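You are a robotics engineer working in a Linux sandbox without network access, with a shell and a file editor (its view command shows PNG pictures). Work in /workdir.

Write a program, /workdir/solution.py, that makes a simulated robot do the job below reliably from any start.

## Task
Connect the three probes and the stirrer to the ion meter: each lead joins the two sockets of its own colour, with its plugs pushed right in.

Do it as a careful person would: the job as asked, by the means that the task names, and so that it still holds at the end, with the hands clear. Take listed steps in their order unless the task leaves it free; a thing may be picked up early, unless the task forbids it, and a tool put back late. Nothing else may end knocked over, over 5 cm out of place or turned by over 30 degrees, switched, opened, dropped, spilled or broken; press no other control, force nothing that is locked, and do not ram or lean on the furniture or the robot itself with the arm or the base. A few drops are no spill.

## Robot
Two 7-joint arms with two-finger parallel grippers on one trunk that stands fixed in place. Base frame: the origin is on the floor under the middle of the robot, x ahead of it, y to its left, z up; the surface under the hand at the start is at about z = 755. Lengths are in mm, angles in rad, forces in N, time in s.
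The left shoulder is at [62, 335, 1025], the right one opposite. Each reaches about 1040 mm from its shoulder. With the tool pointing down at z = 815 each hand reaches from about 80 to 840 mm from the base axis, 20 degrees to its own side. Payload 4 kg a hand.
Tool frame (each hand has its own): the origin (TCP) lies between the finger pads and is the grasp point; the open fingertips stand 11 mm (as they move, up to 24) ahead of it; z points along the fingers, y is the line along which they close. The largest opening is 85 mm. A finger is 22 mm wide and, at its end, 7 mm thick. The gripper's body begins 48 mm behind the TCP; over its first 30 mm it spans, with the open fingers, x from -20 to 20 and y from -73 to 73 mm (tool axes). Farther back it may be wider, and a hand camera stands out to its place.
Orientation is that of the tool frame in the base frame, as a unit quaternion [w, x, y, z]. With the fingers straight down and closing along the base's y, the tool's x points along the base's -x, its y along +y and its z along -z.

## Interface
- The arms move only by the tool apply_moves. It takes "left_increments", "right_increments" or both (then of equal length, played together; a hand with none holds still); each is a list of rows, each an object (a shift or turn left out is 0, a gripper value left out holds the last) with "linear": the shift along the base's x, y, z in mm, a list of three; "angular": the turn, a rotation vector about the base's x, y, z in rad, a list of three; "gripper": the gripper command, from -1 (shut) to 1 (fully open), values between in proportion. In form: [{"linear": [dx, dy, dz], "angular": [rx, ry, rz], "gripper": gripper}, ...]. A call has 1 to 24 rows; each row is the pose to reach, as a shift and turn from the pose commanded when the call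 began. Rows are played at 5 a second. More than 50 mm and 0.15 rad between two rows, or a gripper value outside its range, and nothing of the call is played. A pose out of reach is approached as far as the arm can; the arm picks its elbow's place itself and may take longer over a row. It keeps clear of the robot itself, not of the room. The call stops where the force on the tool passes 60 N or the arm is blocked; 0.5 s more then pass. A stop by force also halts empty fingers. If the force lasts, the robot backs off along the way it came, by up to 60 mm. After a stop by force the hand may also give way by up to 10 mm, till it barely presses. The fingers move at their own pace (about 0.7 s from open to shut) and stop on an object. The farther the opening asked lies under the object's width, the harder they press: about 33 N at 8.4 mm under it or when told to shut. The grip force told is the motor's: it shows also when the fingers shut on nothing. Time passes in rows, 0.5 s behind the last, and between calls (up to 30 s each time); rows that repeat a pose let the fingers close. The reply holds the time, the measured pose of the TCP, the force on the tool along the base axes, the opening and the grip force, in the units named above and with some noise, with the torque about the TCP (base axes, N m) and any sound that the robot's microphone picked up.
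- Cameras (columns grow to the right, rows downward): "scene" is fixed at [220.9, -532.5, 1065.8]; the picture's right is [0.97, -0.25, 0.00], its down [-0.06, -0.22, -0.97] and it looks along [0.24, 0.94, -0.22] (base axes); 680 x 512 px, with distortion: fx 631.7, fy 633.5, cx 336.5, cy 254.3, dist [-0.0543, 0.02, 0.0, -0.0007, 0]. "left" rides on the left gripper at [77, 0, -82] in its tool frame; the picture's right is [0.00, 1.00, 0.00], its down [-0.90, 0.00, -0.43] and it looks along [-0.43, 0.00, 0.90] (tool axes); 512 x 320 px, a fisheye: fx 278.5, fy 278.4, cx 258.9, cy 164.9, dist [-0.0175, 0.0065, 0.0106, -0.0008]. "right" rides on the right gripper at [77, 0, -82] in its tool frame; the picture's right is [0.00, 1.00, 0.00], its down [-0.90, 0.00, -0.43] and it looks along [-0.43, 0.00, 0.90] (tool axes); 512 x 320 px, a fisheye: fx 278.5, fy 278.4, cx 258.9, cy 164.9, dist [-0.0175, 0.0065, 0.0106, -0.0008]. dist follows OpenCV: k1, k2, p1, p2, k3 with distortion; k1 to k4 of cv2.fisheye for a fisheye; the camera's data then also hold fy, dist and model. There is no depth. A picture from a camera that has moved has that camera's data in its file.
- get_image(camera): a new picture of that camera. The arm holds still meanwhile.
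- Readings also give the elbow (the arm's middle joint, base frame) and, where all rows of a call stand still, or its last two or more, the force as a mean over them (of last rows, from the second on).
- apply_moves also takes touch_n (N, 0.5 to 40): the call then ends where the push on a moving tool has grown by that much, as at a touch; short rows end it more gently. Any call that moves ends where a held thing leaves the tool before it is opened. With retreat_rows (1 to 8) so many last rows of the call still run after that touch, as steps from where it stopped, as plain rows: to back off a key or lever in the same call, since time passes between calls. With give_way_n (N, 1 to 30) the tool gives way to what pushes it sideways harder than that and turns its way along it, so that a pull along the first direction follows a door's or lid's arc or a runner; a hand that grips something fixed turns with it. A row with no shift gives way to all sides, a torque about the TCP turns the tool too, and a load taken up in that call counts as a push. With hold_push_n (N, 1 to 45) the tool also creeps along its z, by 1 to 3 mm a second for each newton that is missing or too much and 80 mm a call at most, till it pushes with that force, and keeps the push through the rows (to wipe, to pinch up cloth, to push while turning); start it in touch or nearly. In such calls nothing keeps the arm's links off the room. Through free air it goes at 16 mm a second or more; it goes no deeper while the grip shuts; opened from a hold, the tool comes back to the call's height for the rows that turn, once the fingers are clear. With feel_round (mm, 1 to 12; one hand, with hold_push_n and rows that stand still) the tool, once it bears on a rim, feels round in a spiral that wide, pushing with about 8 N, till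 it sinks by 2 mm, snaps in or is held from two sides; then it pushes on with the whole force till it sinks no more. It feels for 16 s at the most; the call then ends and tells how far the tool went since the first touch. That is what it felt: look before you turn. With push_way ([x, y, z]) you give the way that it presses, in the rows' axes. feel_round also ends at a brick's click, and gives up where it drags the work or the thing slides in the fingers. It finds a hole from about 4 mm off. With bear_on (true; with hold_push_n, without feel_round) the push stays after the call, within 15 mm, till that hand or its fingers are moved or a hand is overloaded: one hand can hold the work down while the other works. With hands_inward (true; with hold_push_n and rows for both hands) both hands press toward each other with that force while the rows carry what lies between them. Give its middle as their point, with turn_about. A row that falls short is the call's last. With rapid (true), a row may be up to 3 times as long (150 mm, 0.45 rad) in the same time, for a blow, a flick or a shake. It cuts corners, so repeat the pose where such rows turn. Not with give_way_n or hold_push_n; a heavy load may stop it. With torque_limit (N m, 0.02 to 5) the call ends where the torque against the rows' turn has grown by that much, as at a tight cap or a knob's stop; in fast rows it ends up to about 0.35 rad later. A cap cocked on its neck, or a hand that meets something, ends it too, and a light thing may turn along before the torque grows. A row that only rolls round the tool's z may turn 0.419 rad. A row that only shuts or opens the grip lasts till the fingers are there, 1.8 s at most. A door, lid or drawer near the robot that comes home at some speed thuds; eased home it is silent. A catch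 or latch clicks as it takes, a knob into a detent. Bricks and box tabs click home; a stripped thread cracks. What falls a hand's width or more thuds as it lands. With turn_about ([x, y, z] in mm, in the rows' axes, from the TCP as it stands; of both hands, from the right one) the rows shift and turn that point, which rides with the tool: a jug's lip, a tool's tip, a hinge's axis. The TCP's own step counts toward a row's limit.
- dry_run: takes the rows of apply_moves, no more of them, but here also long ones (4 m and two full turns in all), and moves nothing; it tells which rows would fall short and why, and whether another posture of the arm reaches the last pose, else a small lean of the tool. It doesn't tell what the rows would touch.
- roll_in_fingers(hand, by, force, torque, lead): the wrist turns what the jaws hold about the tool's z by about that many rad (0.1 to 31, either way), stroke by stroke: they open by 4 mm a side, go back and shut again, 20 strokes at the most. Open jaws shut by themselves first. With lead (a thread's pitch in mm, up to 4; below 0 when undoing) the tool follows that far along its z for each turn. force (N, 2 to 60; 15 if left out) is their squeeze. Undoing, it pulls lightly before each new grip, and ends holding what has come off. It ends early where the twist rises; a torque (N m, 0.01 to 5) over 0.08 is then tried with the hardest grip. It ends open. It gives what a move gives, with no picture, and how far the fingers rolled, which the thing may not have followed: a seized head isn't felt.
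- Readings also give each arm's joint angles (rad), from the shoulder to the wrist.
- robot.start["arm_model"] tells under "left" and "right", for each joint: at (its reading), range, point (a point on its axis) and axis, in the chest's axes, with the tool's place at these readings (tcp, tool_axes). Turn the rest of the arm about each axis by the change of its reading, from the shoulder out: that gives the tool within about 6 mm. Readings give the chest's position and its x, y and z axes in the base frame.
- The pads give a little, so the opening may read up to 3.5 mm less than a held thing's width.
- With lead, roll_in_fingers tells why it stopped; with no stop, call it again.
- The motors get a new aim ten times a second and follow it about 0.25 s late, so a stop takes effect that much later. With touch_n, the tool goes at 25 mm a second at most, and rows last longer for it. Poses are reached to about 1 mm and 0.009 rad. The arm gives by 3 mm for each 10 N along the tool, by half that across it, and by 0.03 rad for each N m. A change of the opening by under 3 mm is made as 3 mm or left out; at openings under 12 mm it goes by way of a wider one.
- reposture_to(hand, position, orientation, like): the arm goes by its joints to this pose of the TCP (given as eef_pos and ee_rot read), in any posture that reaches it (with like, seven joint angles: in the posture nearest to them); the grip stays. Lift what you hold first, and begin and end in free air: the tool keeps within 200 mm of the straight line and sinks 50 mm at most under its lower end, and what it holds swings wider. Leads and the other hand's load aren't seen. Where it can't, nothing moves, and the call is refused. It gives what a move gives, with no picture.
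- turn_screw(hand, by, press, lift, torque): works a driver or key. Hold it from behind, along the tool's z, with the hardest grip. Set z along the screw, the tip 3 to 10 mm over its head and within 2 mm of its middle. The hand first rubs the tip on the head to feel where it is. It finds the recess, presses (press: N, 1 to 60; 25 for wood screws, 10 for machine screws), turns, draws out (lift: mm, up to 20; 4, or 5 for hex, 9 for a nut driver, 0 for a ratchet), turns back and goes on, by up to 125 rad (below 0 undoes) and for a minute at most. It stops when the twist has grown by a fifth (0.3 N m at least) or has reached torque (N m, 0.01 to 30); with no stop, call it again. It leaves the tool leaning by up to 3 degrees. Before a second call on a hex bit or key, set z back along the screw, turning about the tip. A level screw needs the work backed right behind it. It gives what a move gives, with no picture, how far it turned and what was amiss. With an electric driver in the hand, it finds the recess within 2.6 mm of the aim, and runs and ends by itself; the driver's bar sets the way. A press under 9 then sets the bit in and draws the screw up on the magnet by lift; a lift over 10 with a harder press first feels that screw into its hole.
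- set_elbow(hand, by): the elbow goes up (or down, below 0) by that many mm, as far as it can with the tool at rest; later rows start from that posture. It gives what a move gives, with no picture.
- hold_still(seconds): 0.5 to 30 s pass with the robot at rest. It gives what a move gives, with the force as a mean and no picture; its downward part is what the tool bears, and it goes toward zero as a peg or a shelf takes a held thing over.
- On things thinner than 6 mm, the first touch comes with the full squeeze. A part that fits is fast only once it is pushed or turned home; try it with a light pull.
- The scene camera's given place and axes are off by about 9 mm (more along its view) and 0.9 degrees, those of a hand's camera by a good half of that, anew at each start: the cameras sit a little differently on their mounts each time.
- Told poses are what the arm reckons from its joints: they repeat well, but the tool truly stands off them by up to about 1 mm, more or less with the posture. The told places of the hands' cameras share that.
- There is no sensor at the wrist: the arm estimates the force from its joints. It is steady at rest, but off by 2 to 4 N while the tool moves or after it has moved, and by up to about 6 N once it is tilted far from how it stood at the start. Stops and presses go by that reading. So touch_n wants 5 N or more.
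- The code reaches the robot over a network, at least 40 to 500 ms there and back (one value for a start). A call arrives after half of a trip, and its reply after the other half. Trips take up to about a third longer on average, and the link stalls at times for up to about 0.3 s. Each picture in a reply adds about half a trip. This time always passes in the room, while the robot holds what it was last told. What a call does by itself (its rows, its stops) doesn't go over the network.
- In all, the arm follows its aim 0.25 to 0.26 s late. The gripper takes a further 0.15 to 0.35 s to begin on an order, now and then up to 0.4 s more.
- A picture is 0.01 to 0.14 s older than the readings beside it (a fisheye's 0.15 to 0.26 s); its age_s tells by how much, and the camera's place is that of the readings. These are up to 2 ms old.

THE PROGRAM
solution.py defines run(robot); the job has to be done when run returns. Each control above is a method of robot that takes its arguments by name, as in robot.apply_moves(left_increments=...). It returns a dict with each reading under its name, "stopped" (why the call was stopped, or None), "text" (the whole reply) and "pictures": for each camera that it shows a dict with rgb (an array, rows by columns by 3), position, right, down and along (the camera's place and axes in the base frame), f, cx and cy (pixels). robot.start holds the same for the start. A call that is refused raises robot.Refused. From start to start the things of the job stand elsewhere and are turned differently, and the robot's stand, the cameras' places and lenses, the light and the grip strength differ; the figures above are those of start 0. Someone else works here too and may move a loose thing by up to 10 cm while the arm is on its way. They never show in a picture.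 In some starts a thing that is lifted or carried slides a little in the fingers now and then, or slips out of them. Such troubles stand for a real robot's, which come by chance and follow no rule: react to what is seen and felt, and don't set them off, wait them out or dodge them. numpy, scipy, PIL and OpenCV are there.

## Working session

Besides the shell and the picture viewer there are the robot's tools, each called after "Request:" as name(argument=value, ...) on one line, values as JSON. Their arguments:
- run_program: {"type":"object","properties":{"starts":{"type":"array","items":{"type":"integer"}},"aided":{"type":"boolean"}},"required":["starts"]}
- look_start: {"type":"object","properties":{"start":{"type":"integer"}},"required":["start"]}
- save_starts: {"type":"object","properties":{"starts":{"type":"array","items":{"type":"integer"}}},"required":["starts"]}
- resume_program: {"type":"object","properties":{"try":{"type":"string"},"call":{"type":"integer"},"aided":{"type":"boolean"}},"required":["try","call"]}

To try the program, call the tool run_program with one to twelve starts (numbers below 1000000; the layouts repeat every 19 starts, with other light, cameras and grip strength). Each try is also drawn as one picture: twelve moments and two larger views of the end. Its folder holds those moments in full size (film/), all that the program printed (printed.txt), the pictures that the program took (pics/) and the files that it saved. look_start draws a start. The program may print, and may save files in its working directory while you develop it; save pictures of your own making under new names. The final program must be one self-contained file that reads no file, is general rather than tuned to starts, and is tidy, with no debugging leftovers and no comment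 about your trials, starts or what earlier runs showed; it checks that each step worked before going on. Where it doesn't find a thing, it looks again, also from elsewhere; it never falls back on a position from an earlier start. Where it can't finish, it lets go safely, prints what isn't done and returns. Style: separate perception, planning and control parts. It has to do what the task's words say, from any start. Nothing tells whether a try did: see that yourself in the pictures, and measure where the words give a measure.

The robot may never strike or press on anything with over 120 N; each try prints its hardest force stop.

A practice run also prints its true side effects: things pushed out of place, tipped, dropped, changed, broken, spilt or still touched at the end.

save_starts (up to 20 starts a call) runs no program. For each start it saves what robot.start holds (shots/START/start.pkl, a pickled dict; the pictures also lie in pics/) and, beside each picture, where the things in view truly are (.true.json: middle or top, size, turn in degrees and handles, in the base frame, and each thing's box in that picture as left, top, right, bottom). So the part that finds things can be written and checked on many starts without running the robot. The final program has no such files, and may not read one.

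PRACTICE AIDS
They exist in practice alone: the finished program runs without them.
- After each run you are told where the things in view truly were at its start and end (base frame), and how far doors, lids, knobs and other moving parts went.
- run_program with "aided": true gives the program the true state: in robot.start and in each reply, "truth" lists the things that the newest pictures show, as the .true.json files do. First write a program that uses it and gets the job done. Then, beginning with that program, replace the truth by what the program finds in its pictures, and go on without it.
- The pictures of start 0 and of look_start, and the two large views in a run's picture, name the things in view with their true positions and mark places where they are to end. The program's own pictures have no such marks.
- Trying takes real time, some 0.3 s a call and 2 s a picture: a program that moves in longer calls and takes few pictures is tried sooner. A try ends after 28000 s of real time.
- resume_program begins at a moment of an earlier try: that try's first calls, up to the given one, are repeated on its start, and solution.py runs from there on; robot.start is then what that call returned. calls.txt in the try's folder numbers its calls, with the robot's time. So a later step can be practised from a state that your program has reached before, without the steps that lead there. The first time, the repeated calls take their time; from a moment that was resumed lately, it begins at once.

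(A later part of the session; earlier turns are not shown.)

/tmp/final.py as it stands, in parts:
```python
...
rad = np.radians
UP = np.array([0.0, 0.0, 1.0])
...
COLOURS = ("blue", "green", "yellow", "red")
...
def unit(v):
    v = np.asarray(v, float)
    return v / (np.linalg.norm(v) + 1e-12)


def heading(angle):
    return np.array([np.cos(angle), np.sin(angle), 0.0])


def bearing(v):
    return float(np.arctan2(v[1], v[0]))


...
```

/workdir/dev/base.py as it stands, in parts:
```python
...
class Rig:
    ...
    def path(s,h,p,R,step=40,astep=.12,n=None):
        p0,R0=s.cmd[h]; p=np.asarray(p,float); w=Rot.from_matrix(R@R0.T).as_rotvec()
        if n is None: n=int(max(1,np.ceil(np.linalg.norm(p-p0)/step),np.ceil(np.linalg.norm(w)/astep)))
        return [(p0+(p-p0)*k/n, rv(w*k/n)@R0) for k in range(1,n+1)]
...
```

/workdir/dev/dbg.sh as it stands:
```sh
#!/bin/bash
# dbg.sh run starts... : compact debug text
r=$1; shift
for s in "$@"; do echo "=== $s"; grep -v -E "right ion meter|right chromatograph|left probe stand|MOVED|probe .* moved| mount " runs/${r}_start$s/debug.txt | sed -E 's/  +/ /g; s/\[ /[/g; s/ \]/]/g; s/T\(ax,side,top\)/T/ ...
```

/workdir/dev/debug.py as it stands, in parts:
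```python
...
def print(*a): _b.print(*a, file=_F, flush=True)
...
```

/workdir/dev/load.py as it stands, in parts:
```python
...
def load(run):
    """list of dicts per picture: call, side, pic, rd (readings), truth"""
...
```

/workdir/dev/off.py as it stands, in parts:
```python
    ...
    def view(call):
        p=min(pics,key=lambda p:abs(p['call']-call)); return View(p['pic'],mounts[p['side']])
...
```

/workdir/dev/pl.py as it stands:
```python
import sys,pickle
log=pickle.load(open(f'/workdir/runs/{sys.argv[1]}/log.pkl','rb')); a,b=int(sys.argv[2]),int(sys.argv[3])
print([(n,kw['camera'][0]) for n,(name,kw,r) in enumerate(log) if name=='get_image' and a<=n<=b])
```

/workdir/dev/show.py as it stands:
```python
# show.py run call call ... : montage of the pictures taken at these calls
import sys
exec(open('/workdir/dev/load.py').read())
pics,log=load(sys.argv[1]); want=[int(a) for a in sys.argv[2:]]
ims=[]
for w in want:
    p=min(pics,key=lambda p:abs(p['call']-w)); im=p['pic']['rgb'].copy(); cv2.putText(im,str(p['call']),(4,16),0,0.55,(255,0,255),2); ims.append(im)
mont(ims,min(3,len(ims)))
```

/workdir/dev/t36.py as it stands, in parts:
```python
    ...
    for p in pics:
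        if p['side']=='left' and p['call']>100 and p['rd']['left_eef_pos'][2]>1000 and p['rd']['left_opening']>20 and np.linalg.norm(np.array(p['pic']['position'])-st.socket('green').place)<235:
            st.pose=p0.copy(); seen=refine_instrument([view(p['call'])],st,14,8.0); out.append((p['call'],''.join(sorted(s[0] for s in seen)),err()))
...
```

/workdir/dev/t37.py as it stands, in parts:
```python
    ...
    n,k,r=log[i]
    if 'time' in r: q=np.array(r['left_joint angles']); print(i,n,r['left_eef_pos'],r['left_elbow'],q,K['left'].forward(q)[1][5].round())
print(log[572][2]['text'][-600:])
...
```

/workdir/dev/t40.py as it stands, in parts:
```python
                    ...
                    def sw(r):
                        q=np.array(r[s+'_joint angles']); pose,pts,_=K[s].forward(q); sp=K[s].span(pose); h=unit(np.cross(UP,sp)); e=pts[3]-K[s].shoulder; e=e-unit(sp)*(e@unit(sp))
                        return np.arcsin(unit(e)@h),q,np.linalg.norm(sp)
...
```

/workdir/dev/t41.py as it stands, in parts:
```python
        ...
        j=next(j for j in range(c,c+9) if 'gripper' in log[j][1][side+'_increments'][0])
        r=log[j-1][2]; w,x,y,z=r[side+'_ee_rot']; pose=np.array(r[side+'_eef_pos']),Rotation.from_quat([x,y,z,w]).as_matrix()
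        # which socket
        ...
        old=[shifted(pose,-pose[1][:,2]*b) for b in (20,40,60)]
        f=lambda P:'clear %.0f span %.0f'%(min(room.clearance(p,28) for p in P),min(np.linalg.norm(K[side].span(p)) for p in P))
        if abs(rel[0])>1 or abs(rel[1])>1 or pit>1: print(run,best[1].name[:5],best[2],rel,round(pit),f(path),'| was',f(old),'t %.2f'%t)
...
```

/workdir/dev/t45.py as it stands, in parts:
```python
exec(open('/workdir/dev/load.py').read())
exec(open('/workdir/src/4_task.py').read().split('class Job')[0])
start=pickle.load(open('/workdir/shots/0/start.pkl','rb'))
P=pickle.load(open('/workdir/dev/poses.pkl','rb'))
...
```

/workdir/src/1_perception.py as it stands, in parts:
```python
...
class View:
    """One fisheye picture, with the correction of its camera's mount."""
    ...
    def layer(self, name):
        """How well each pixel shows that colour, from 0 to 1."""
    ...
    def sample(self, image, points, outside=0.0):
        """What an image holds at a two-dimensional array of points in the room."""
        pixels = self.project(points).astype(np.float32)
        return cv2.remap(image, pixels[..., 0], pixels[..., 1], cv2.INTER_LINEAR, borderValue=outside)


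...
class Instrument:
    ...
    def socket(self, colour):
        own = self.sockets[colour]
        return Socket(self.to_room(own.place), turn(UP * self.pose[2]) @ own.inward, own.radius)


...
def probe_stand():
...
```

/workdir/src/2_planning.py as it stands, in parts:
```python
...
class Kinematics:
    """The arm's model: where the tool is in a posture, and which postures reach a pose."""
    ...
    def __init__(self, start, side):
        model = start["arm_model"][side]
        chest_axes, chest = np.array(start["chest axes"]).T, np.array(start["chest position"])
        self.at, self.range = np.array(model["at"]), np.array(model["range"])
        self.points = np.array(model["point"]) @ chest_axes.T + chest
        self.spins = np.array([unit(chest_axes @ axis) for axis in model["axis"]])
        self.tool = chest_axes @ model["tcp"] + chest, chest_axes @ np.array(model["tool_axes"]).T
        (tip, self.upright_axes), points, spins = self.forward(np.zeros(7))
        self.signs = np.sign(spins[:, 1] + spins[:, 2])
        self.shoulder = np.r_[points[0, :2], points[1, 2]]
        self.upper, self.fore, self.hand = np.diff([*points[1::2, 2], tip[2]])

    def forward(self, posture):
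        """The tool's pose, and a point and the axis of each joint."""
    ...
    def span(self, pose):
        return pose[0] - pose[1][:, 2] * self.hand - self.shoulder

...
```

```bash
cd /workdir && W=200 dev/dbg.sh 029 34; cat dev/odd.sh; for s in 48213 1207 20 23 120457; do echo "== $s"; grep -E "pick .* (red|yellow|green|blue)|shoved|SNAP|BRACE|^the |#" runs/029_start$s/debug.txt | tail -12 | sed -E 's/  +/ /g' | cut -c1-170; done
```

```text
=== 34
[84] pick right blue [509.7 -34.4] -98 T [510.0, -34.0, 761.0] 81.0 88
[90] height 0.1 opening 12.0 grip 26.3
[111] brace [160. 68.7 79.6] F [8.5 -0.1 22.8] gap 89
[119] feel 0 0 2.0@5 3.4@7 4.5@13 tip [0.4 0.] F [-1.3 -0.6] T [0.2 -1.4 1.] tilt 89
[122] SNAP 1 0 5.3@16 9.4@15 9.4@25 tip [0.7 0.1] F [-4.1 -5.] T [0.4 -0.9 0.2] tilt 89
[140] pick right yellow [463.3 -57.7] -92 T [463.0, -58.0, 761.0] 0.0 90
[148] height -0.0 opening 12.0 grip 26.9
[169] brace [158.9 -23.3 79.5] F [8.2 -0.2 21.9] gap 131
[176] feel 0 0 2.1@4 3.2@8 4.3@12 tip [0.1 -0.4] F [-0.6 -2.5] T [0.1 -0.5 0.2] tilt 90
[180] SNAP 1 0 5.0@16 5.9@21 9.1@22 10.1@28 tip [-0. 1.7] F [-0.5 -1.6] T [-0.7 -0.9 -0.6] tilt 87
[200] pick right red [490. -160.] -90 T [490.0, -160.0, 761.0] -1.0 90
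[206] height 0.1 opening 12.0 grip 27.0
[224] brace [160. -69.3 79.6] F [7.4 -0.9 22.7] gap 111
[231] feel 0 0 2.7@5 4.0@8 5.1@11 tip [0.1 0.1] F [-1.4 -1.5] T [-0.1 -1.1 -0.1] tilt 90
[233] SNAP 1 0 8.3@10 9.5@21 tip [0.7 0.5] F [-2.8 -4.3] T [-0.4 -0.8 -0.1] tilt 90
[251] pick right green [542.1 -136.5] -95 tilt/skew [38. 0.] 0.0 cost 1.4 T [543.0, -136.0, 761.0] -7.0 90
[257] height -0.1 opening 12.0 grip 27.0
[275] brace [160. 23.6 79.3] F [7.6 -1.1 24.6] gap 135
[285] feel 0 0 3.1@5 4.0@8 5.1@11 tip [0.3 0.3] F [-0.1 -0.4] T [-0. -1.3 -0.3] tilt 90
[287] SNAP 1 0 8.4@12 9.8@19 tip [1.2 0.8] F [-3.7 -4.6] T [0.2 -1.1 -0.3] tilt 90
[314] pick right red [543. 320.5] 54 tilt/skew [38. 0.] 0.0 cost 2.1 T [542.0, 321.0, 762.0] 127.0 88
[321] height -0.1 opening 12.0 grip 26.4
[330] sight moved [1.4 -1.6] -0.0 True 0
[342] brace [104.9 0.3 130.4] F [7.9 3.7 30.9] gap 122
[352] feel 0 0 3.5@5 4.0@6 5.4@10 tip [0.1 0.3] F [-1.1 -5.] T [-0.2 -1.4 -0.1] tilt 89
[354] SNAP 1 0 8.6@10 10.2@17 tip [0.5 0.5] F [-2.7 -4.3] T [-0.6 -1.6 0.2] tilt 89
[383] pick left yellow [465.9 421.] 86 T [467.0, 420.0, 761.0] -3.0 90
[389] height 0.3 opening 12.0 grip 26.6
[406] feel 0 0 3.1@4 4.1@9 5.1@12 tip [0. 0.4] F [-1.3 -3.6] T [-1.1 -0.7 -0.7] tilt 1
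[410] SNAP 1 0 5.8@17 6.7@21 11.4@22 11.8@26 tip [-0.1 1.5] F [-0.6 -1.9] T [-1.8 -0.5 -1.3] tilt 0
[425] pick left green [597.2 367.3] 101 tilt/skew [12. 10.] 0.0 cost 2.4 T [598.0, 367.0, 761.0] -171.0 90
[431] height 0.2 opening 12.0 grip 26.1
the green socket of the probe stand is not where it was
[449] right probe stand [680. 257.] 27 0.93
[451] lay down at [552.5 344.7 781.1] 98
the green plug is to be taken anew
[480] pick left green [559.3 410.3] 6 T [560.0, 409.0, 761.0] 97.0 90
[486] height 0.4 opening 12.9 grip 26.8
[489] held: back 26.5 side 1.5 opening 12.9 T [-1.8 -1.4 0.7] tilt 90
the green socket of the probe stand is not where it was
[502] right probe stand [683. 260.] 27 0.96
[504] lay down at [562.4 380.9 781.7] 7
the green plug is to be taken anew
[535] pick left green [577.6 384.2] 11 T [577.0, 383.0, 766.0] 83.0 67
[541] height 0.4 opening 12.9 grip 26.5
[561] feel 0 0 5.0@4 5.0@10 5.0@14 tip [0.4 1.9] F [0.2 -0.5] T [-1. -1.6 5.3] tilt 20
[565] JAM 1 0 5.0@19 5.0@22 5.1@25 5.1@26 tip [0.2 1.9] F [-1.1 -1.] T [-1. -1.6 4.7] tilt 19
[573] JAM 6 0 5.1@9 5.0@6 5.0@11 5.1@14 5.1@19 5.1@23 5.2@26 5.2@26 tip [0.2 2.4] F [-0.5 9.5] T [-0.8 -1.7 4.4] tilt 14
[581] JAM -3 0 5.3@8 5.0@8 5.0@9 5.1@15 5.0@16 5.1@22 5.3@26 7.4@25 tip [0.1 3.6] F [-2.8 -9.7] T [-2.6 -1.1 4.4] tilt 28
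[589] SNAP 12 0 7.3@9 5.9@9 6.0@13 6.7@14 8.4@18 10.8@20 11.5@24 12.0@26 tip [0.3 1.5] F [0.6 9.1] T [-2.5 -1.2 5.] tilt 5
[604] pick left blue [521. 456.1] 64 T [522.0, 455.0, 761.0] -27.0 90
[610] height 0.4 opening 12.0 grip 26.4
[625] feel 0 0 2.9@5 4.1@8 5.4@13 tip [0.2 0.3] F [1.5 -0.8] T [-1.5 -1.2 -0.6] tilt 1
[629] SNAP 1 0 6.0@18 6.9@21 10.9@20 10.9@26 tip [0.4 0.6] F [1.3 -2.5] T [-0.9 -1.4 -0.3] tilt 0
[639] DONE {'yellow', 'red', 'green', 'blue'} {'yellow', 'red', 'green', 'blue'} ['heard: snap', 'heard: snap', 'heard: snap', 'heard: snap', 'heard: snap', 'heard: snap', 'heard: snap', 'heard: snap'
#!/bin/bash
# odd.sh run starts... : only the unusual lines
r=$1; shift
W=${W:-170} dev/dbg.sh $r "$@" | grep -v -E "brace \[|feel 0 0 [0-9.]+@[-0-9]+ .*[3-9]\.[0-9]@[0-9]+ tip|feel 0 0 .*1[01]\.[0-9]@[0-9]+ tip|SNAP 1 0|DONE|\] pick [a-z]+ [a-z]+ \[[-0-9. ]+\] -?[0-9]+ +T|pick .* cost [0-4]\.[0-9] T|height -?[01]\.[0-9] opening 1[12]|held: back 2[5-8]|risky way .* risk ([0-9]|1[0-9]|2[0-5]) |REFUSED|sight moved \[-?[0-4]\."
== 48213
[201] pick right green [ 518.9 -146.5] -99 tilt/skew [25. 0.] -2.5 cost 0.4 T [519.0, -147.0, 761.0] -11.0 90
[241] SNAP 1 0 5.8@16 6.2@22 10.4@20 10.5@25 tip [0.4 1.6] F [-0.9 -4.4] T(ax,side,top) [-0.8 0.2 -0.8] tilt 90
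[262] pick right blue [505. -79.9] -98 tilt/skew [25. 0.] 0.0 cost 0.9 T [505.0, -80.0, 761.0] -8.0 90
[299] SNAP 1 0 6.3@16 10.1@15 10.3@27 tip [0.2 1. ] F [-4.2 -4.9] T(ax,side,top) [-0.6 0.2 -0.5] tilt 90
[327] pick right red [558.8 346.4] 92 tilt/skew [38. 0.] 0.0 cost 1.4 T [558.0, 346.0, 761.0] 3.0 90
[367] SNAP 1 0 5.0@14 6.7@19 7.8@24 9.3@24 tip [0.3 0.8] F [-1.7 -0.7] T(ax,side,top) [-0. -0.3 -0.3] tilt 91
[397] pick left yellow [468. 441.] 86 tilt/skew [25. 0.] 0.0 cost 0.0 T [469.0, 441.0, 761.0] -4.0 90
[424] SNAP 1 0 6.6@16 11.3@17 11.4@26 tip [-0.3 0.2] F [ 0.3 -2.7] T(ax,side,top) [-2.4 0.2 -0.3] tilt 3
[438] pick left green [620. 392.3] 90 tilt/skew [12. 32.] 0.0 cost 4.7 T [621.0, 393.0, 761.0] 180.0 90
[469] SNAP 1 0 7.1@16 11.3@15 11.4@25 tip [-0.4 -1.3] F [-0.5 -7.3] T(ax,side,top) [-1.4 0.1 0.1] tilt 0
[484] pick left blue [521.4 426.5] 60 tilt/skew [25. 0.] 0.0 cost 0.0 T [523.0, 426.0, 761.0] 150.0 90
[511] SNAP 1 0 9.3@15 11.0@18 11.0@26 tip [-0.2 0.2] F [-1.8 -5.9] T(ax,side,top) [-2. 0. -0.5] tilt 3
== 1207
[202] pick right red [ 450.5 -145. ] -104 tilt/skew [25. 0.] 0.0 cost 0.0 T [451.0, -145.0, 761.0] -15.0 90
[240] SNAP 1 0 6.3@18 9.5@17 11.1@23 tip [-0.5 0.5] F [-2.6 -7.7] T(ax,side,top) [-0.2 -0.6 -0.3] tilt 90
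[260] pick right blue [504.5 -80.7] -97 tilt/skew [25. 0.] 0.0 cost 0.8 T [505.0, -80.0, 761.0] -8.0 90
[293] SNAP 1 0 10.7@17 tip [-0.6 0.6] F [-2.6 -7.5] T(ax,side,top) [-0.3 -0.1 -0.8] tilt 89
[321] pick right red [558.2 342.8] 84 tilt/skew [38. 0.] 0.0 cost 1.4 T [558.0, 344.0, 761.0] -5.0 90
[360] SNAP 1 0 6.5@17 9.0@19 9.4@25 10.8@26 tip [-0.8 2.5] F [-3.1 1.2] T(ax,side,top) [-0.6 -0.4 -1.1] tilt 86
[389] pick left yellow [470. 432.6] 93 tilt/skew [25. 0.] 0.0 cost 0.0 T [469.0, 433.0, 761.0] 4.0 90
[416] SNAP 1 0 5.5@18 9.1@15 9.8@26 tip [0.7 0.9] F [-0.5 -4.5] T(ax,side,top) [ 0.2 0.5 -0.6] tilt 0
[431] pick left green [612.6 366.1] 85 tilt/skew [ 50. -10.] 2.5 cost 4.0 T [612.0, 365.0, 761.0] 175.0 90
[460] SNAP 1 0 5.1@17 9.7@18 9.9@25 tip [0.6 0.7] F [ 1.7 -1.2] T(ax,side,top) [ 0. 0.6 -0.4] tilt 0
[474] pick left blue [522.4 419.1] 64 tilt/skew [25. 0.] 0.0 cost 0.0 T [522.0, 420.0, 761.0] 154.0 90
[501] SNAP 1 0 5.6@15 9.8@18 9.8@26 tip [0.4 1. ] F [ 0.7 -6.6] T(ax,side,top) [0.2 0.6 0.1] tilt 0
== 20
[244] pick right blue [342.5 -30. ] -90 tilt/skew [25. 0.] 0.0 cost 0.0 T [343.0, -29.0, 761.0] 0.0 90
[281] SNAP 1 0 6.1@15 10.7@15 10.9@25 tip [-0.5 0.1] F [-2.7 -4.8] T(ax,side,top) [ 0.3 -0.3 0.2] tilt 90
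[308] pick right red [407.4 376.3] 86 tilt/skew [25. 0.] 0.0 cost 0.0 T [408.0, 377.0, 761.0] -5.0 90
[344] SNAP 1 0 9.2@12 10.8@20 tip [-0.6 0.2] F [-2. -8.2] T(ax,side,top) [0.5 0.1 0.1] tilt 90
[375] pick left yellow [382.3 316.9] 77 tilt/skew [38. 0.] 2.5 cost 2.1 T [382.0, 315.0, 761.0] -13.0 90
[400] SNAP 1 0 9.8@9 9.8@21 tip [-0.2 0.3] F [-0.3 -5.5] T(ax,side,top) [ 0.2 -0.3 -0.2] tilt 1
[418] pick left green [448.6 405.7] 71 tilt/skew [ 50. -20.] 2.5 cost 5.0 T [448.0, 404.0, 761.0] -19.0 90
# 434 reposture_to REFUSED it found no way there; nothing moved
[449] SNAP 1 0 6.3@14 9.5@15 9.8@27 tip [-0.1 1.6] F [ 1.1 -7. ] T(ax,side,top) [-0.8 -0.4 -0.1] tilt 4
[467] pick left blue [347.7 415.7] 65 tilt/skew [25. 10.] 0.0 cost 3.1 T [348.0, 415.0, 761.0] -25.0 90
# 483 reposture_to REFUSED it found no way there; nothing moved
[501] SNAP 1 0 6.0@16 8.3@17 9.8@20 9.9@27 tip [-0.3 -0.2] F [0. 1.3] T(ax,side,top) [ 0.1 -0.7 -0.6] tilt 1
== 23
# 465 reposture_to REFUSED it found no way there; nothing moved
# 466 reposture_to REFUSED it found no way there; nothing moved
# 467 reposture_to REFUSED it found no way there; nothing moved
# 468 reposture_to REFUSED it found no way there; nothing moved
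# 469 reposture_to REFUSED it found no way there; nothing moved
# 471 reposture_to REFUSED it found no way there; nothing moved
the left arm finds no way to [ 545. 364. 1013.]
[486] SNAP 1 0 7.9@15 9.0@19 tip [0. 0.4] F [ 3.1 -4.4] T(ax,side,top) [ 1. -0.4 0.4] tilt 3
[504] pick left blue [453.5 441.2] 58 tilt/skew [38. 0.] 0.0 cost 1.4 T [452.0, 441.0, 761.0] -31.0 90
# 517 reposture_to REFUSED it found no way there; nothing moved
# 518 reposture_to REFUSED it found no way there; nothing moved
[531] SNAP 1 0 6.3@14 8.9@18 9.3@26 tip [-0.5 0.9] F [2. 0.3] T(ax,side,top) [0.7 1. 0.2] tilt 2
== 120457
[285] SNAP 1 0 7.0@16 7.5@20 11.7@21 11.9@27 tip [-0.3 0.8] F [-2.3 -2.4] T(ax,side,top) [-1.1 1. -0.2] tilt 89
[312] pick right red [441.4 399.5] 79 tilt/skew [25. 0.] -2.5 cost 0.9 T [443.0, 399.0, 761.0] -11.0 90
[349] SNAP 1 0 6.1@16 7.0@21 12.4@21 13.2@26 tip [-0.7 1.2] F [-2.6 -3.1] T(ax,side,top) [-2.5 1. -0.5] tilt 89
[350] shoved 3.4
[375] pick left yellow [340.2 343.9] 84 tilt/skew [0. 0.] 0.0 cost 6.0 HIGH T [340.0, 344.0, 761.0] -6.0 90
[396] pick left yellow [368.9 314.1] 72 tilt/skew [25. 0.] 0.0 cost 0.0 T [369.0, 314.0, 761.0] -19.0 90
[420] SNAP 1 0 9.0@13 9.5@20 tip [-0.7 0.4] F [ 0.4 -3. ] T(ax,side,top) [ 0.5 -0.4 -0.2] tilt 1
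[434] pick left green [476.6 401.8] 91 tilt/skew [25. 0.] 2.5 cost 0.6 T [477.0, 401.0, 761.0] 179.0 90
[461] SNAP 1 0 9.8@10 9.8@21 tip [-0.5 0.6] F [ 0.6 -4.9] T(ax,side,top) [ 0.2 -0.2 -0.6] tilt 0
[479] pick left blue [415.8 403. ] 51 tilt/skew [25. 0.] 0.0 cost 0.0 T [416.0, 403.0, 761.0] -40.0 90
# 494 reposture_to REFUSED it found no way there; nothing moved
[506] SNAP 1 0 9.3@12 9.7@21 tip [-0.4 0.9] F [ 3.4 -4.9] T(ax,side,top) [ 0.3 -0.2 -0.3] tilt 0
```

View /workdir/runs/029_start34/film.png

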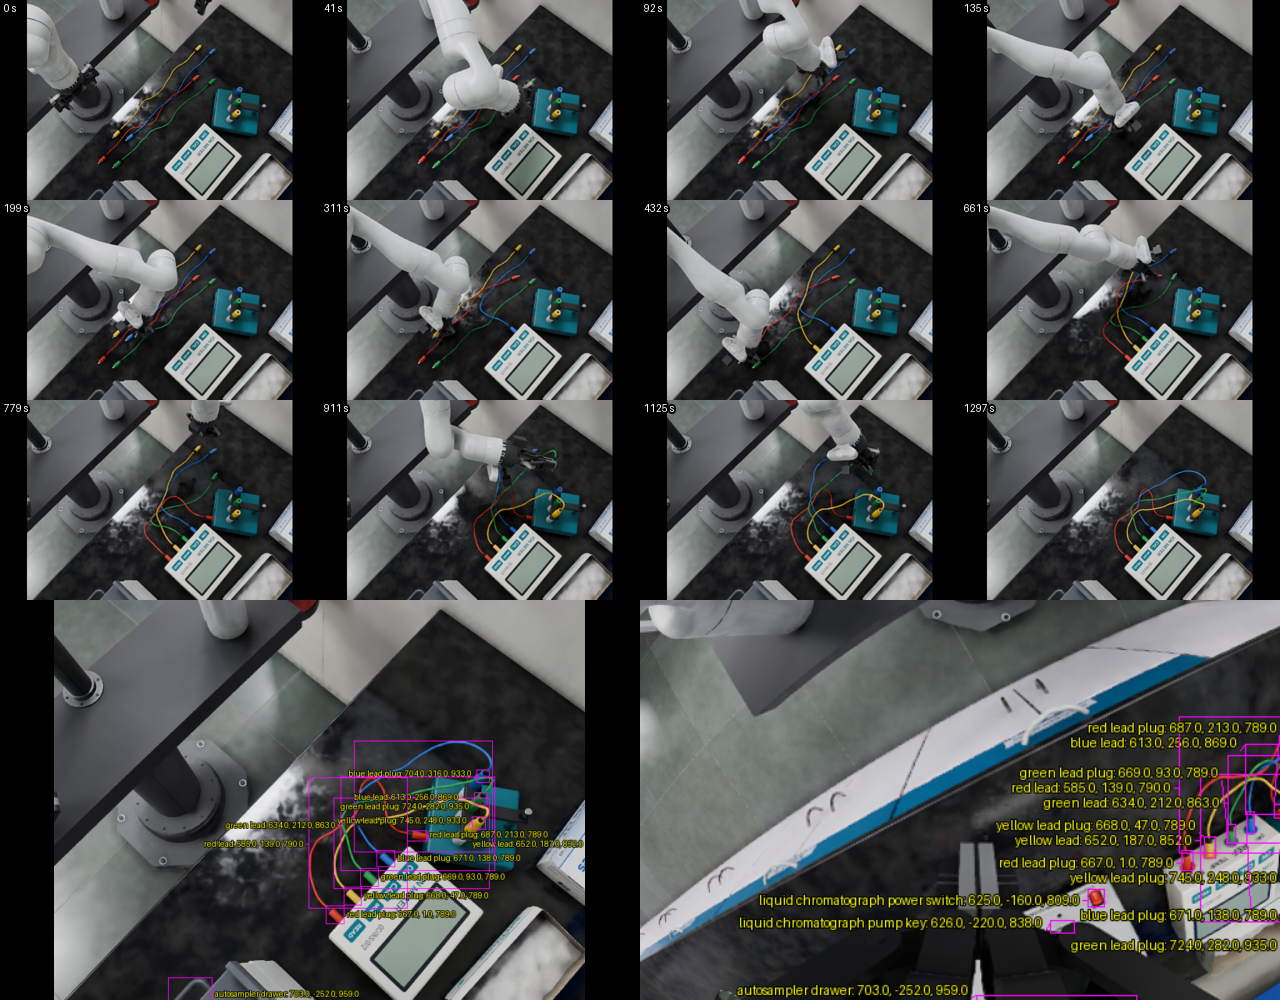

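```bash
cd /workdir && python3 dev/pl.py 029_start34 430 639; python3 - <<'E'
import pickle,numpy as np
log=pickle.load(open('/workdir/runs/029_start34/log.pkl','rb'))
last=None
for n,(name,kw,r) in enumerate(log):
    if n>555 and 'truth' in r:
        o=[(t['name'][:6],np.array(t['centre']).tolist(),t.get('tilt')) for t in r['truth'] if t['name'].endswith('plug') and t['centre'][2]>900]
        if o!=last and (n>583): print(n,name,o,[l for l in r['text'].splitlines() if 'heard' in l])
        last=o
E
python3 dev/show.py 029_start34 434 444 489 498 544 554; W=200 dev/dbg.sh 029 23 | tail -32
```

```text
[(434, 'l'), (445, 'l'), (449, 'r'), (469, 'l'), (474, 'l'), (480, 'l'), (489, 'l'), (498, 'l'), (502, 'r'), (524, 'l'), (529, 'l'), (535, 'l'), (544, 'l'), (553, 'l'), (600, 'l'), (604, 'l'), (613, 'l'), (620, 'l')]
584 apply_moves [('yellow', [745.0, 248.0, 933.0], 1), ('green ', [720.0, 281.0, 940.0], 13)] []
585 apply_moves [('yellow', [745.0, 248.0, 933.0], 1), ('green ', [721.0, 282.0, 939.0], 9)] []
586 apply_moves [('yellow', [745.0, 248.0, 933.0], 1), ('green ', [723.0, 282.0, 938.0], 6)] []
587 apply_moves [('yellow', [745.0, 248.0, 933.0], 1), ('green ', [723.0, 282.0, 935.0], 4)] []
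588 apply_moves [('yellow', [745.0, 248.0, 933.0], 1), ('green ', [723.0, 282.0, 935.0], 5)] []
589 apply_moves [('yellow', [745.0, 248.0, 933.0], 1), ('green ', [723.0, 282.0, 934.0], 5)] ['heard: snap']
592 apply_moves [('yellow', [745.0, 248.0, 933.0], 1), ('green ', [723.0, 282.0, 935.0], 4)] []
616 reposture_to [('yellow', [745.0, 248.0, 933.0], 1), ('blue l', [632.0, 376.0, 925.0], 59), ('green ', [723.0, 282.0, 935.0], 4)] []
617 reposture_to [('yellow', [745.0, 248.0, 933.0], 1), ('blue l', [668.0, 347.0, 962.0], 32), ('green ', [724.0, 282.0, 935.0], 4)] []
618 reposture_to [('yellow', [745.0, 248.0, 933.0], 1), ('blue l', [704.0, 316.0, 999.0], 3), ('green ', [724.0, 282.0, 935.0], 4)] []
621 apply_moves [('yellow', [745.0, 248.0, 933.0], 1), ('blue l', [704.0, 316.0, 947.0], 3), ('green ', [724.0, 282.0, 935.0], 3)] []
622 apply_moves [('yellow', [745.0, 248.0, 933.0], 1), ('blue l', [704.0, 316.0, 942.0], 1), ('green ', [724.0, 282.0, 935.0], 3)] []
623 apply_moves [('yellow', [745.0, 248.0, 933.0], 1), ('blue l', [704.0, 316.0, 941.0], 1), ('green ', [724.0, 282.0, 935.0], 3)] []
624 apply_moves [('yellow', [745.0, 248.0, 933.0], 1), ('blue l', [704.0, 316.0, 940.0], 1), ('green ', [724.0, 282.0, 935.0], 3)] []
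625 apply_moves [('yellow', [745.0, 248.0, 933.0], 1), ('blue l', [704.0, 316.0, 939.0], 1), ('green ', [724.0, 282.0, 935.0], 3)] []
626 apply_moves [('yellow', [745.0, 248.0, 933.0], 1), ('blue l', [704.0, 316.0, 938.0], 0), ('green ', [724.0, 282.0, 935.0], 3)] []
627 apply_moves [('yellow', [745.0, 248.0, 933.0], 1), ('blue l', [704.0, 316.0, 937.0], 0), ('green ', [724.0, 282.0, 935.0], 3)] []
628 apply_moves [('yellow', [745.0, 248.0, 933.0], 1), ('blue l', [704.0, 316.0, 933.0], 0), ('green ', [724.0, 282.0, 935.0], 3)] ['heard: snap']
[377] held: back 26.5 side -0.1 opening 12.1 T [-0.2 -0.1 0.2] tilt 90
[377] lay down at [334.1 431.1 781.] 97
[391] pick left yellow [333.5 451.2] 78 tilt/skew [38. 10.] 0.0 cost 2.4 T [333.0, 451.0, 761.0] -7.0 90
[400] height -0.2 opening 12.1 grip 33.9
# 408 reposture_to REFUSED it found no way there; nothing moved
[420] feel 0 0 1.7@4 3.6@9 3.9@13 tip [-0.5 -0.3] F [-0. -1.7] T [0.1 0. 0.5] tilt 3
[423] SNAP 1 0 4.8@14 9.3@16 9.6@26 tip [0.1 1.5] F [2.2 -1.] T [0.4 0.4 -0.6] tilt 0
[443] pick left green [370.5 417.5] 90 tilt/skew [38. 0.] 0.0 cost 1.4 T [370.0, 418.0, 761.0] 179.0 90
[449] height 0.1 opening 12.1 grip 34.0
# 458 reposture_to REFUSED it found no way there; nothing moved
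# 460 reposture_to REFUSED it found no way there; nothing moved
# 461 reposture_to REFUSED it found no way there; nothing moved
# 462 reposture_to REFUSED it found no way there; nothing moved
# 463 reposture_to REFUSED it found no way there; nothing moved
# 464 reposture_to REFUSED it found no way there; nothing moved
# 465 reposture_to REFUSED it found no way there; nothing moved
# 466 reposture_to REFUSED it found no way there; nothing moved
# 467 reposture_to REFUSED it found no way there; nothing moved
# 468 reposture_to REFUSED it found no way there; nothing moved
# 469 reposture_to REFUSED it found no way there; nothing moved
# 471 reposture_to REFUSED it found no way there; nothing moved
the left arm finds no way to [545. 364. 1013.]
[484] feel 0 0 2.0@5 3.0@7 4.7@10 tip [-0.1 -0.3] F [1.7 -2.3] T [0.4 -0.3 0.7] tilt 3
[486] SNAP 1 0 7.9@15 9.0@19 tip [0. 0.4] F [3.1 -4.4] T [1. -0.4 0.4] tilt 3
[504] pick left blue [453.5 441.2] 58 tilt/skew [38. 0.] 0.0 cost 1.4 T [452.0, 441.0, 761.0] -31.0 90
[510] height 0.0 opening 12.1 grip 34.1
# 517 reposture_to REFUSED it found no way there; nothing moved
# 518 reposture_to REFUSED it found no way there; nothing moved
[528] feel 0 0 2.5@4 3.8@8 4.6@14 tip [-0.4 -0.2] F [1.2 -0.3] T [0.4 0.9 0.8] tilt 2
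[531] SNAP 1 0 6.3@14 8.9@18 9.3@26 tip [-0.5 0.9] F [2. 0.3] T [0.7 1. 0.2] tilt 2
[536] risky way [491.4 413.2 987.] [265. 470. 1110.] risk 6 ends [23, 266]
[541] DONE {'yellow', 'blue', 'green', 'red'} {'yellow', 'blue', 'green', 'red'} ['heard: snap', 'heard: snap', 'heard: snap', 'heard: snap', 'heard: snap', 'heard: snap', 'heard: snap', 'heard: snap'
```

View /workdir/v/m.png

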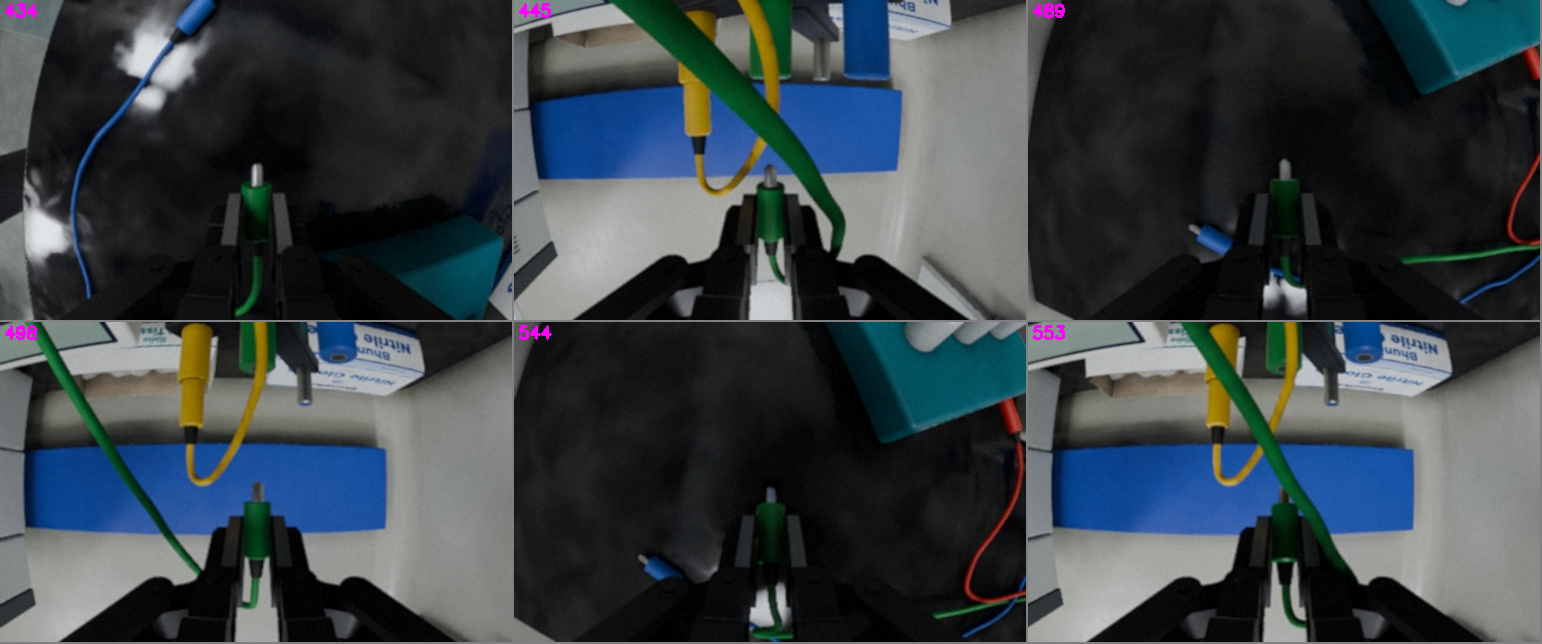

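```bash
cd /workdir && cat > dev/t47.py <<'E'
exec(open('/workdir/dev/load.py').read())
np.set_printoptions(precision=2,suppress=True,linewidth=200)
start=pickle.load(open('/workdir/shots/0/start.pkl','rb'))
K={s:Kinematics(start,s) for s in ('left','right')}
print(K['left'].range.T)
ok,bad=[],[]
for f in sorted(glob.glob('/workdir/runs/02[4-9]_*/log.pkl')):
    log=pickle.load(open(f,'rb')); rd=log[0][2]
    for n,(name,kw,r) in enumerate(log):
        if name=='reposture_to':
            s=kw['hand']; a=np.array(rd[s+'_joint angles']); b=np.array(kw['like'])
            rec=(f.split('/')[3],n,s,a,b,np.array(rd[s+'_eef_pos']),np.array(kw['position']),r.get('refused'))
            (bad if 'refused' in r else ok).append(rec)
        if 'time' in r: rd=r
print(len(ok),len(bad))
for x in bad:
    k=K[x[2]]
    print(x[0],x[1],x[2][0],x[3],x[4],x[5].round(),x[6].round(),'span %.0f'%np.linalg.norm(k.span(k.forward(x[4])[0])),x[7][:22])
B=np.array([x[4] for x in ok if x[2]=='left']); print('left ok min',B.min(0),'max',B.max(0))
B=np.array([x[4] for x in ok if x[2]=='right']); print('right ok min',B.min(0),'max',B.max(0))
pickle.dump((ok,bad),open('/tmp/rep.pkl','wb'))
E
python3 dev/t47.py | cut -c1-220 | tail -75
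```

```text
[[-3.05 -2.2  -3.05  0.03 -3.05 -2.04 -3.05]
 [ 3.05  2.2   3.05  2.53  3.05  2.04  3.05]]
8157 53
024_start2202 498 l [-0.75  0.16 -0.9   2.25 -2.77 -0.48  1.3 ] [ 0.02  0.16  0.08  2.38 -0.9   0.23 -0.77] [419. 312. 930.] [443. 297. 908.] span 291 it found no way there;
024_start2202 542 l [-1.2   0.42 -1.19  2.15 -2.32 -0.47  1.12] [-0.23  0.14  0.17  2.17 -0.85  0.47 -0.7 ] [485. 415. 941.] [501. 402. 974.] span 357 it found no way there;
024_start2206 507 l [-1.14  0.38 -1.21  2.18 -2.41 -0.44  0.74] [-0.24  0.15  0.05  2.21 -0.87  0.37 -1.05] [476. 365. 941.] [501. 367. 961.] span 343 it found no way there;
024_start2206 510 l [-1.46  0.42 -1.54  2.15 -2.33 -0.34  0.27] [-0.97  0.12 -0.71  2.2  -1.31  0.31 -1.01] [ 518.  361. 1018.] [ 540.  359. 1032.] span 341 it found no way there;
024_start2209 510 l [-0.79  0.43 -0.66  2.15 -2.13 -0.27  0.82] [-0.4   0.34 -0.05  2.14 -1.18  0.23 -0.48] [515. 450. 894.] [550. 438. 923.] span 365 it found no way there;
024_start2217 592 l [-1.37  0.38 -1.36  2.25 -2.35 -0.39  0.67] [-0.49  0.07 -0.08  2.23 -0.85  0.47 -0.98] [459. 390. 947.] [474. 396. 983.] span 336 it found no way there;
024_start2596 464 l [-1.05  0.36 -1.09  2.1  -2.4  -0.41  0.8 ] [-0.23  0.15  0.04  2.16 -0.89  0.35 -1.  ] [518. 387. 962.] [531. 372. 985.] span 360 it found no way there;
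024_start2904 486 l [-0.99  0.29 -1.03  2.18 -2.58 -0.5   1.3 ] [ 0.11  0.15  0.39  2.23 -0.65  0.44 -0.89] [451. 373. 930.] [470. 364. 937.] span 342 it found no way there;
024_start3011 476 l [-1.13  0.28 -1.21  2.27 -2.54 -0.38  0.82] [-0.36  0.12 -0.14  2.32 -0.97  0.28 -0.98] [447. 339. 936.] [474. 346. 948.] span 308 it found no way there;
024_start3011 479 l [-1.53  0.36 -1.58  2.22 -2.34 -0.27  0.22] [-1.04  0.1  -0.79  2.25 -1.47  0.28 -0.9 ] [ 502.  351. 1014.] [ 530.  357. 1028.] span 325 it found no way there;
025_start190006 427 l [-0.61  0.37 -0.6   2.16 -2.26 -0.26  0.59] [-0.42  0.3  -0.22  2.18 -1.41  0.19 -0.57] [521. 385. 906.] [556. 366. 941.] span 350 it found no way there;
025_start314159 500 l [-1.17  0.37 -1.18  2.13 -2.48 -0.5   0.94] [-0.46  0.24 -0.2   2.23 -1.07  0.22 -0.7 ] [481. 400. 949.] [516. 387. 936.] span 334 it found no way there;
025_start380004 411 l [-0.84  0.22 -0.74  2.34 -2.57 -0.36  0.82] [-0.3   0.13  0.02  2.37 -0.84  0.28 -1.07] [402. 404. 894.] [438. 386. 917.] span 295 it found no way there;
025_start380004 524 l [-1.09  0.3  -1.03  2.16 -2.5  -0.45  1.1 ] [-0.23  0.12  0.18  2.2  -0.74  0.42 -0.93] [470. 422. 941.] [483. 420. 967.] span 347 it found no way there;
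025_start405060 496 l [-0.99  0.33 -1.12  2.1  -2.55 -0.49  0.83] [-0.22  0.19 -0.09  2.22 -0.96  0.24 -1.04] [499. 341. 961.] [522. 326. 956.] span 340 it found no way there;
025_start500005 476 l [-1.17  0.31 -1.21  2.39 -2.19 -0.25  0.53] [-0.29 -0.07  0.08  2.35 -0.83  0.53 -0.97] [429. 348. 914.] [422. 346. 985.] span 301 it found no way there;
025_start500005 525 l [-1.33  0.41 -1.37  2.32 -2.28 -0.4   0.55] [-0.52  0.02 -0.08  2.26 -0.82  0.59 -1.03] [429. 367. 922.] [445. 372. 986.] span 328 it found no way there;
025_start731902 502 l [-0.98  0.36 -0.82  2.25 -2.26 -0.32  0.82] [-0.34  0.24  0.06  2.24 -1.06  0.31 -0.65] [455. 443. 895.] [495. 422. 923.] span 334 it found no way there;
025_start950011 470 l [-0.74  0.34 -0.69  2.18 -2.29 -0.21  0.32] [-0.42  0.28 -0.23  2.21 -1.69  0.19 -0.53] [521. 391. 923.] [559. 365. 952.] span 343 it found no way there;
025_start999331 465 l [-1.23  0.36 -1.22  2.15 -2.45 -0.46  0.75] [-0.28  0.14  0.09  2.17 -0.83  0.41 -1.12] [482. 404. 953.] [509. 403. 977.] span 356 it found no way there;
026_start0 502 l [-0.79  0.38 -0.69  2.19 -2.26 -0.32  0.83] [-0.36  0.28 -0.06  2.22 -1.06  0.21 -0.69] [486. 432. 895.] [519. 414. 920.] span 342 it found no way there;
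026_start1 535 l [-1.13  0.24 -1.21  2.33 -2.55 -0.41  1.29] [ 0.03  0.02  0.28  2.34 -0.59  0.46 -0.85] [404. 343. 916.] [415. 342. 943.] span 305 it found no way there;
026_start3 562 l [-0.9   0.34 -0.75  2.26 -2.29 -0.3   0.8 ] [-0.35  0.24  0.03  2.25 -1.05  0.28 -0.71] [455. 440. 894.] [496. 420. 923.] span 332 it found no way there;
026_start4 481 l [-1.32  0.38 -1.31  2.18 -2.35 -0.42  0.46] [-0.46  0.08 -0.04  2.23 -1.1   0.45 -1.  ] [483. 404. 961.] [502. 394. 998.] span 337 it found no way there;
026_start6 414 l [-0.64  0.38 -0.62  2.16 -2.27 -0.27  0.61] [-0.42  0.3  -0.21  2.18 -1.41  0.2  -0.57] [522. 386. 906.] [557. 367. 940.] span 351 it found no way there;
026_start7 520 l [-1.23  0.37 -1.22  2.14 -2.44 -0.47  0.76] [-0.27  0.14  0.09  2.16 -0.83  0.41 -1.11] [484. 406. 955.] [511. 404. 977.] span 359 it found no way there;
026_start8 621 l [-1.15  0.46 -1.17  2.25 -2.21 -0.41  0.69] [-0.33  0.22  0.08  2.25 -1.23  0.47 -0.61] [459. 386. 908.] [499. 378. 942.] span 331 it found no way there;
027_start14 506 l [ 0.04  0.35 -0.04  1.82 -1.22  0.17 -1.44] [-0.47  0.42 -0.78  1.77 -2.26 -0.31 -0.13] [ 698.  229. 1058.] [ 682.  248. 1056.] span 467 it found no way there;
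027_start2 487 l [-1.13  0.38 -1.2   2.19 -2.4  -0.44  0.71] [-0.22  0.15  0.07  2.21 -0.87  0.38 -1.07] [474. 367. 938.] [500. 369. 961.] span 343 it found no way there;
027_start2 490 l [-1.46  0.43 -1.54  2.16 -2.3  -0.34  0.23] [-0.96  0.12 -0.7   2.2  -1.31  0.31 -1.01] [ 518.  362. 1015.] [ 540.  360. 1030.] span 341 it found no way there;
027_start2 492 l [-1.6   0.45 -1.62  2.23 -2.36 -0.24  0.15] [-1.51  0.37 -1.39  2.29 -1.48  0.06 -0.85] [ 504.  358. 1022.] [ 516.  357. 1013.] span 310 it found no way there;
027_start7 479 l [-1.2   0.33 -1.18  2.13 -2.52 -0.47  0.78] [-0.28  0.15  0.06  2.18 -0.85  0.36 -1.13] [484. 405. 960.] [512. 400. 970.] span 353 it found no way there;
027_start8 515 l [-1.08  0.41 -1.09  2.26 -2.26 -0.36  0.68] [-0.34  0.21  0.04  2.27 -1.27  0.43 -0.61] [461. 379. 907.] [499. 373. 942.] span 325 it found no way there;
027_start9 423 l [-0.31  0.17  0.13  2.37 -1.51  0.37 -0.43] [-0.9   0.27 -0.76  2.34 -2.28 -0.21  0.53] [477. 402. 936.] [441. 415. 900.] span 297 it found no way there;
027_start9 575 l [-1.11  0.35 -1.19  2.31 -2.13 -0.26  0.31] [-0.36  0.05 -0.04  2.29 -0.97  0.41 -1.03] [467. 335. 930.] [474. 357. 979.] span 319 it found no way there;
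029_start120457 494 l [-0.92  0.29 -0.96  2.17 -2.56 -0.49  1.24] [ 0.07  0.18  0.32  2.25 -0.71  0.36 -0.85] [459. 378. 930.] [477. 365. 928.] span 335 it found no way there;
029_start20 434 l [ 0.84  0.06  0.69  2.34 -2.06 -0.3   0.01] [ 1.59  0.19  1.72  2.29 -0.66  0.25 -1.66] [481. 346. 974.] [501. 331. 999.] span 329 it found no way there;
029_start20 483 l [-1.38  0.28 -1.36  2.4  -2.45 -0.36  0.79] [-0.49 -0.05 -0.05  2.39 -0.69  0.52 -1.01] [386. 369. 910.] [386. 374. 953.] span 287 it found no way there;
029_start23 408 l [-0.62  0.14 -0.62  2.25 -2.63 -0.26  0.18] [ 0.1   0.09  0.25  2.29 -1.22  0.18 -1.44] [480. 362. 954.] [517. 343. 984.] span 321 it found no way there;
029_start23 458 l [-0.46 -0.04 -0.4   2.32 -2.92 -0.3   0.54] [ 0.1  -0.02  0.29  2.36 -0.7   0.15 -1.79] [442. 373. 980.] [476. 376. 988.] span 300 it found no way there;
029_start23 460 l [-0.64 -0.01 -0.62  2.4  -1.48 -0.12 -1.15] [ 0.06  0.04  0.21  2.45 -2.79  0.27  0.07] [478. 371. 995.] [ 511.  367. 1002.] span 269 it found no way there;
029_start23 461 l [-0.64 -0.01 -0.62  2.4  -1.48 -0.12 -1.15] [-0.67 -0.08 -0.49  2.23 -0.47  0.27 -2.18] [478. 371. 995.] [ 494.  369. 1041.] span 333 it found no way there;
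029_start23 462 l [-0.64 -0.01 -0.62  2.4  -1.48 -0.12 -1.15] [-0.69 -0.07 -0.53  2.28 -0.52  0.22 -2.14] [478. 371. 995.] [ 487.  363. 1028.] span 319 it found no way there;
029_start23 463 l [-0.64 -0.01 -0.62  2.4  -1.48 -0.12 -1.15] [-0.75 -0.21 -0.46  2.32 -0.74  0.36 -1.88] [478. 371. 995.] [ 453.  369. 1041.] span 307 it found no way there;
029_start23 464 l [-0.64 -0.01 -0.62  2.4  -1.48 -0.12 -1.15] [-0.74 -0.2  -0.48  2.36 -0.81  0.31 -1.82] [478. 371. 995.] [ 445.  363. 1028.] span 292 it found no way there;
029_start23 465 l [-0.64 -0.01 -0.62  2.4  -1.48 -0.12 -1.15] [-1.11 -0.2  -0.83  2.22 -0.64  0.37 -1.98] [478. 371. 995.] [ 482.  376. 1056.] span 335 it found no way there;
029_start23 466 l [-0.64 -0.01 -0.62  2.4  -1.48 -0.12 -1.15] [-1.13 -0.21 -0.85  2.22 -0.67  0.38 -1.97] [478. 371. 995.] [ 478.  370. 1054.] span 333 it found no way there;
029_start23 467 l [-0.64 -0.01 -0.62  2.4  -1.48 -0.12 -1.15] [-1.   -0.34 -0.61  2.29 -0.76  0.49 -1.82] [478. 371. 995.] [ 437.  373. 1060.] span 313 it found no way there;
029_start23 468 l [-0.64 -0.01 -0.62  2.4  -1.48 -0.12 -1.15] [-0.99 -0.35 -0.6   2.3  -0.77  0.51 -1.82] [478. 371. 995.] [ 434.  367. 1060.] span 311 it found no way there;
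029_start23 469 l [-0.64 -0.01 -0.62  2.4  -1.48 -0.12 -1.15] [-0.74 -0.07 -0.38  2.23 -0.72  0.33 -1.78] [478. 371. 995.] [ 485.  418. 1041.] span 333 it found no way there;
029_start23 471 l [-0.7   0.02 -0.67  2.2  -2.69 -0.15  0.02] [-0.32  0.   -0.16  2.15 -0.39  0.26 -2.28] [ 528.  362. 1040.] [ 532.  372. 1048.] span 362 it found no way there;
029_start23 517 l [-0.47  0.07 -0.37  2.27 -2.73 -0.4   1.01] [ 0.61  0.06  0.93  2.3  -0.43  0.32 -1.51] [436. 412. 953.] [455. 414. 957.] span 322 it found no way there;
029_start23 518 l [-0.47  0.07 -0.37  2.27 -2.73 -0.4   1.01] [ 0.12  0.02  0.22  2.42 -1.42 -0.13 -0.74] [436. 412. 953.] [470. 409. 973.] span 279 it found no way there;
left ok min [-2.29 -0.62 -2.2   0.19 -3.02 -1.69 -2.85] max [2.01 1.2  1.61 2.5  2.81 1.92 2.85]
right ok min [-0.35 -0.15 -1.53  0.16 -2.2  -1.23 -2.84] max [1.51 1.3  0.7  2.38 2.27 1.84 2.3 ]
```

```bash
cd /workdir && cat > dev/t48.py <<'E'
exec(open('/workdir/dev/load.py').read())
import re
rng=np.random.default_rng(0)
def shares(view,stand,across):
    out=[]
    for c in COLOURS[:3]:
        s=stand.socket(c); side=unit(np.cross(s.place-view.place,UP))
        pts=s.place+np.array(across)[:,None,None]*side+np.outer([6,12,18],s.inward)[None]
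        out.append(view.sample(view.layer(c),pts).mean())
    return np.array(out)
good,false=[],[]
for d in sorted(glob.glob('/workdir/runs/02[349]_*')):
    run=os.path.basename(d); t=open(d+'/debug.txt').read()
    m=re.search(r'left mount \[(.*?)\] \[(.*?)\]',t); mount=np.r_[np.array(m.group(1).split(),float),rad(np.array(m.group(2).split(),float))]
    pics,log=load(run); top={}
    for _,_,r in log:
        for x in r.get('truth',[]):
            if x['name'].endswith('plug') and 931<x['centre'][2]<936 and x.get('tilt',90)<5: top[x['name'].split()[0]]=np.array(x['centre'],float)
    if not {'blue','yellow'}<=set(top): continue
    st=probe_stand(); yaw=bearing(top['blue']-top['yellow'])-np.pi/2; mid=(top['blue']+top['yellow'])/2-heading(yaw)*55; pose=np.r_[mid[:2],yaw]
    for p in pics:
        rd=p['rd']
        if p['side']!='left' or not 9<rd['left_opening']<20 or rd['left_eef_pos'][2]<960: continue
        st.pose=pose; d2={c:np.linalg.norm((st.socket(c).place-rd['left_eef_pos'])[:2]) for c in COLOURS[:3]}; c=min(d2,key=d2.get)
        if d2[c]>45: continue
        v=View(p['pic'],mount); s=shares(v,st,[0]); s3=shares(v,st,[-4,0,4]); i=COLOURS.index(c)
        good.append((run,p['call'],i,s,s3))
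        for _ in range(30):
            st.pose=pose+np.r_[heading(rng.uniform(0,6.3))[:2]*rng.uniform(25,100),rad(rng.uniform(-10,10))]
            false.append((i,shares(v,st,[0]),shares(v,st,[-4,0,4])))
print(len(good))
for g in good:
    if g[3][g[2]]<0.7 or g[4].mean()<0.6: print(g[0],g[1],COLOURS[g[2]],(g[3]*100).round(),(g[4]*100).round())
print('old false',np.mean([f[1][f[0]]>0.6 for f in false]))
for th in (0.4,0.45,0.5,0.55):
    print(th,'miss',np.mean([g[4].mean()<=th for g in good]),'false',np.mean([f[2].mean()>th for f in false]))
E
time python3 dev/t48.py
```

```text
62
029_start34 445 green [100.   0.   0.] [100.  33.  11.]
029_start34 498 green [100.   0. 100.] [100.  33. 100.]
old false 0.035483870967741936
0.4 miss 0.0 false 0.04247311827956989
0.45 miss 0.0 false 0.02849462365591398
0.5 miss 0.016129032258064516 false 0.024731182795698924
0.55 miss 0.016129032258064516 false 0.017204301075268817
real	0m10.795s
user	0m9.552s
sys	0m0.449s
```

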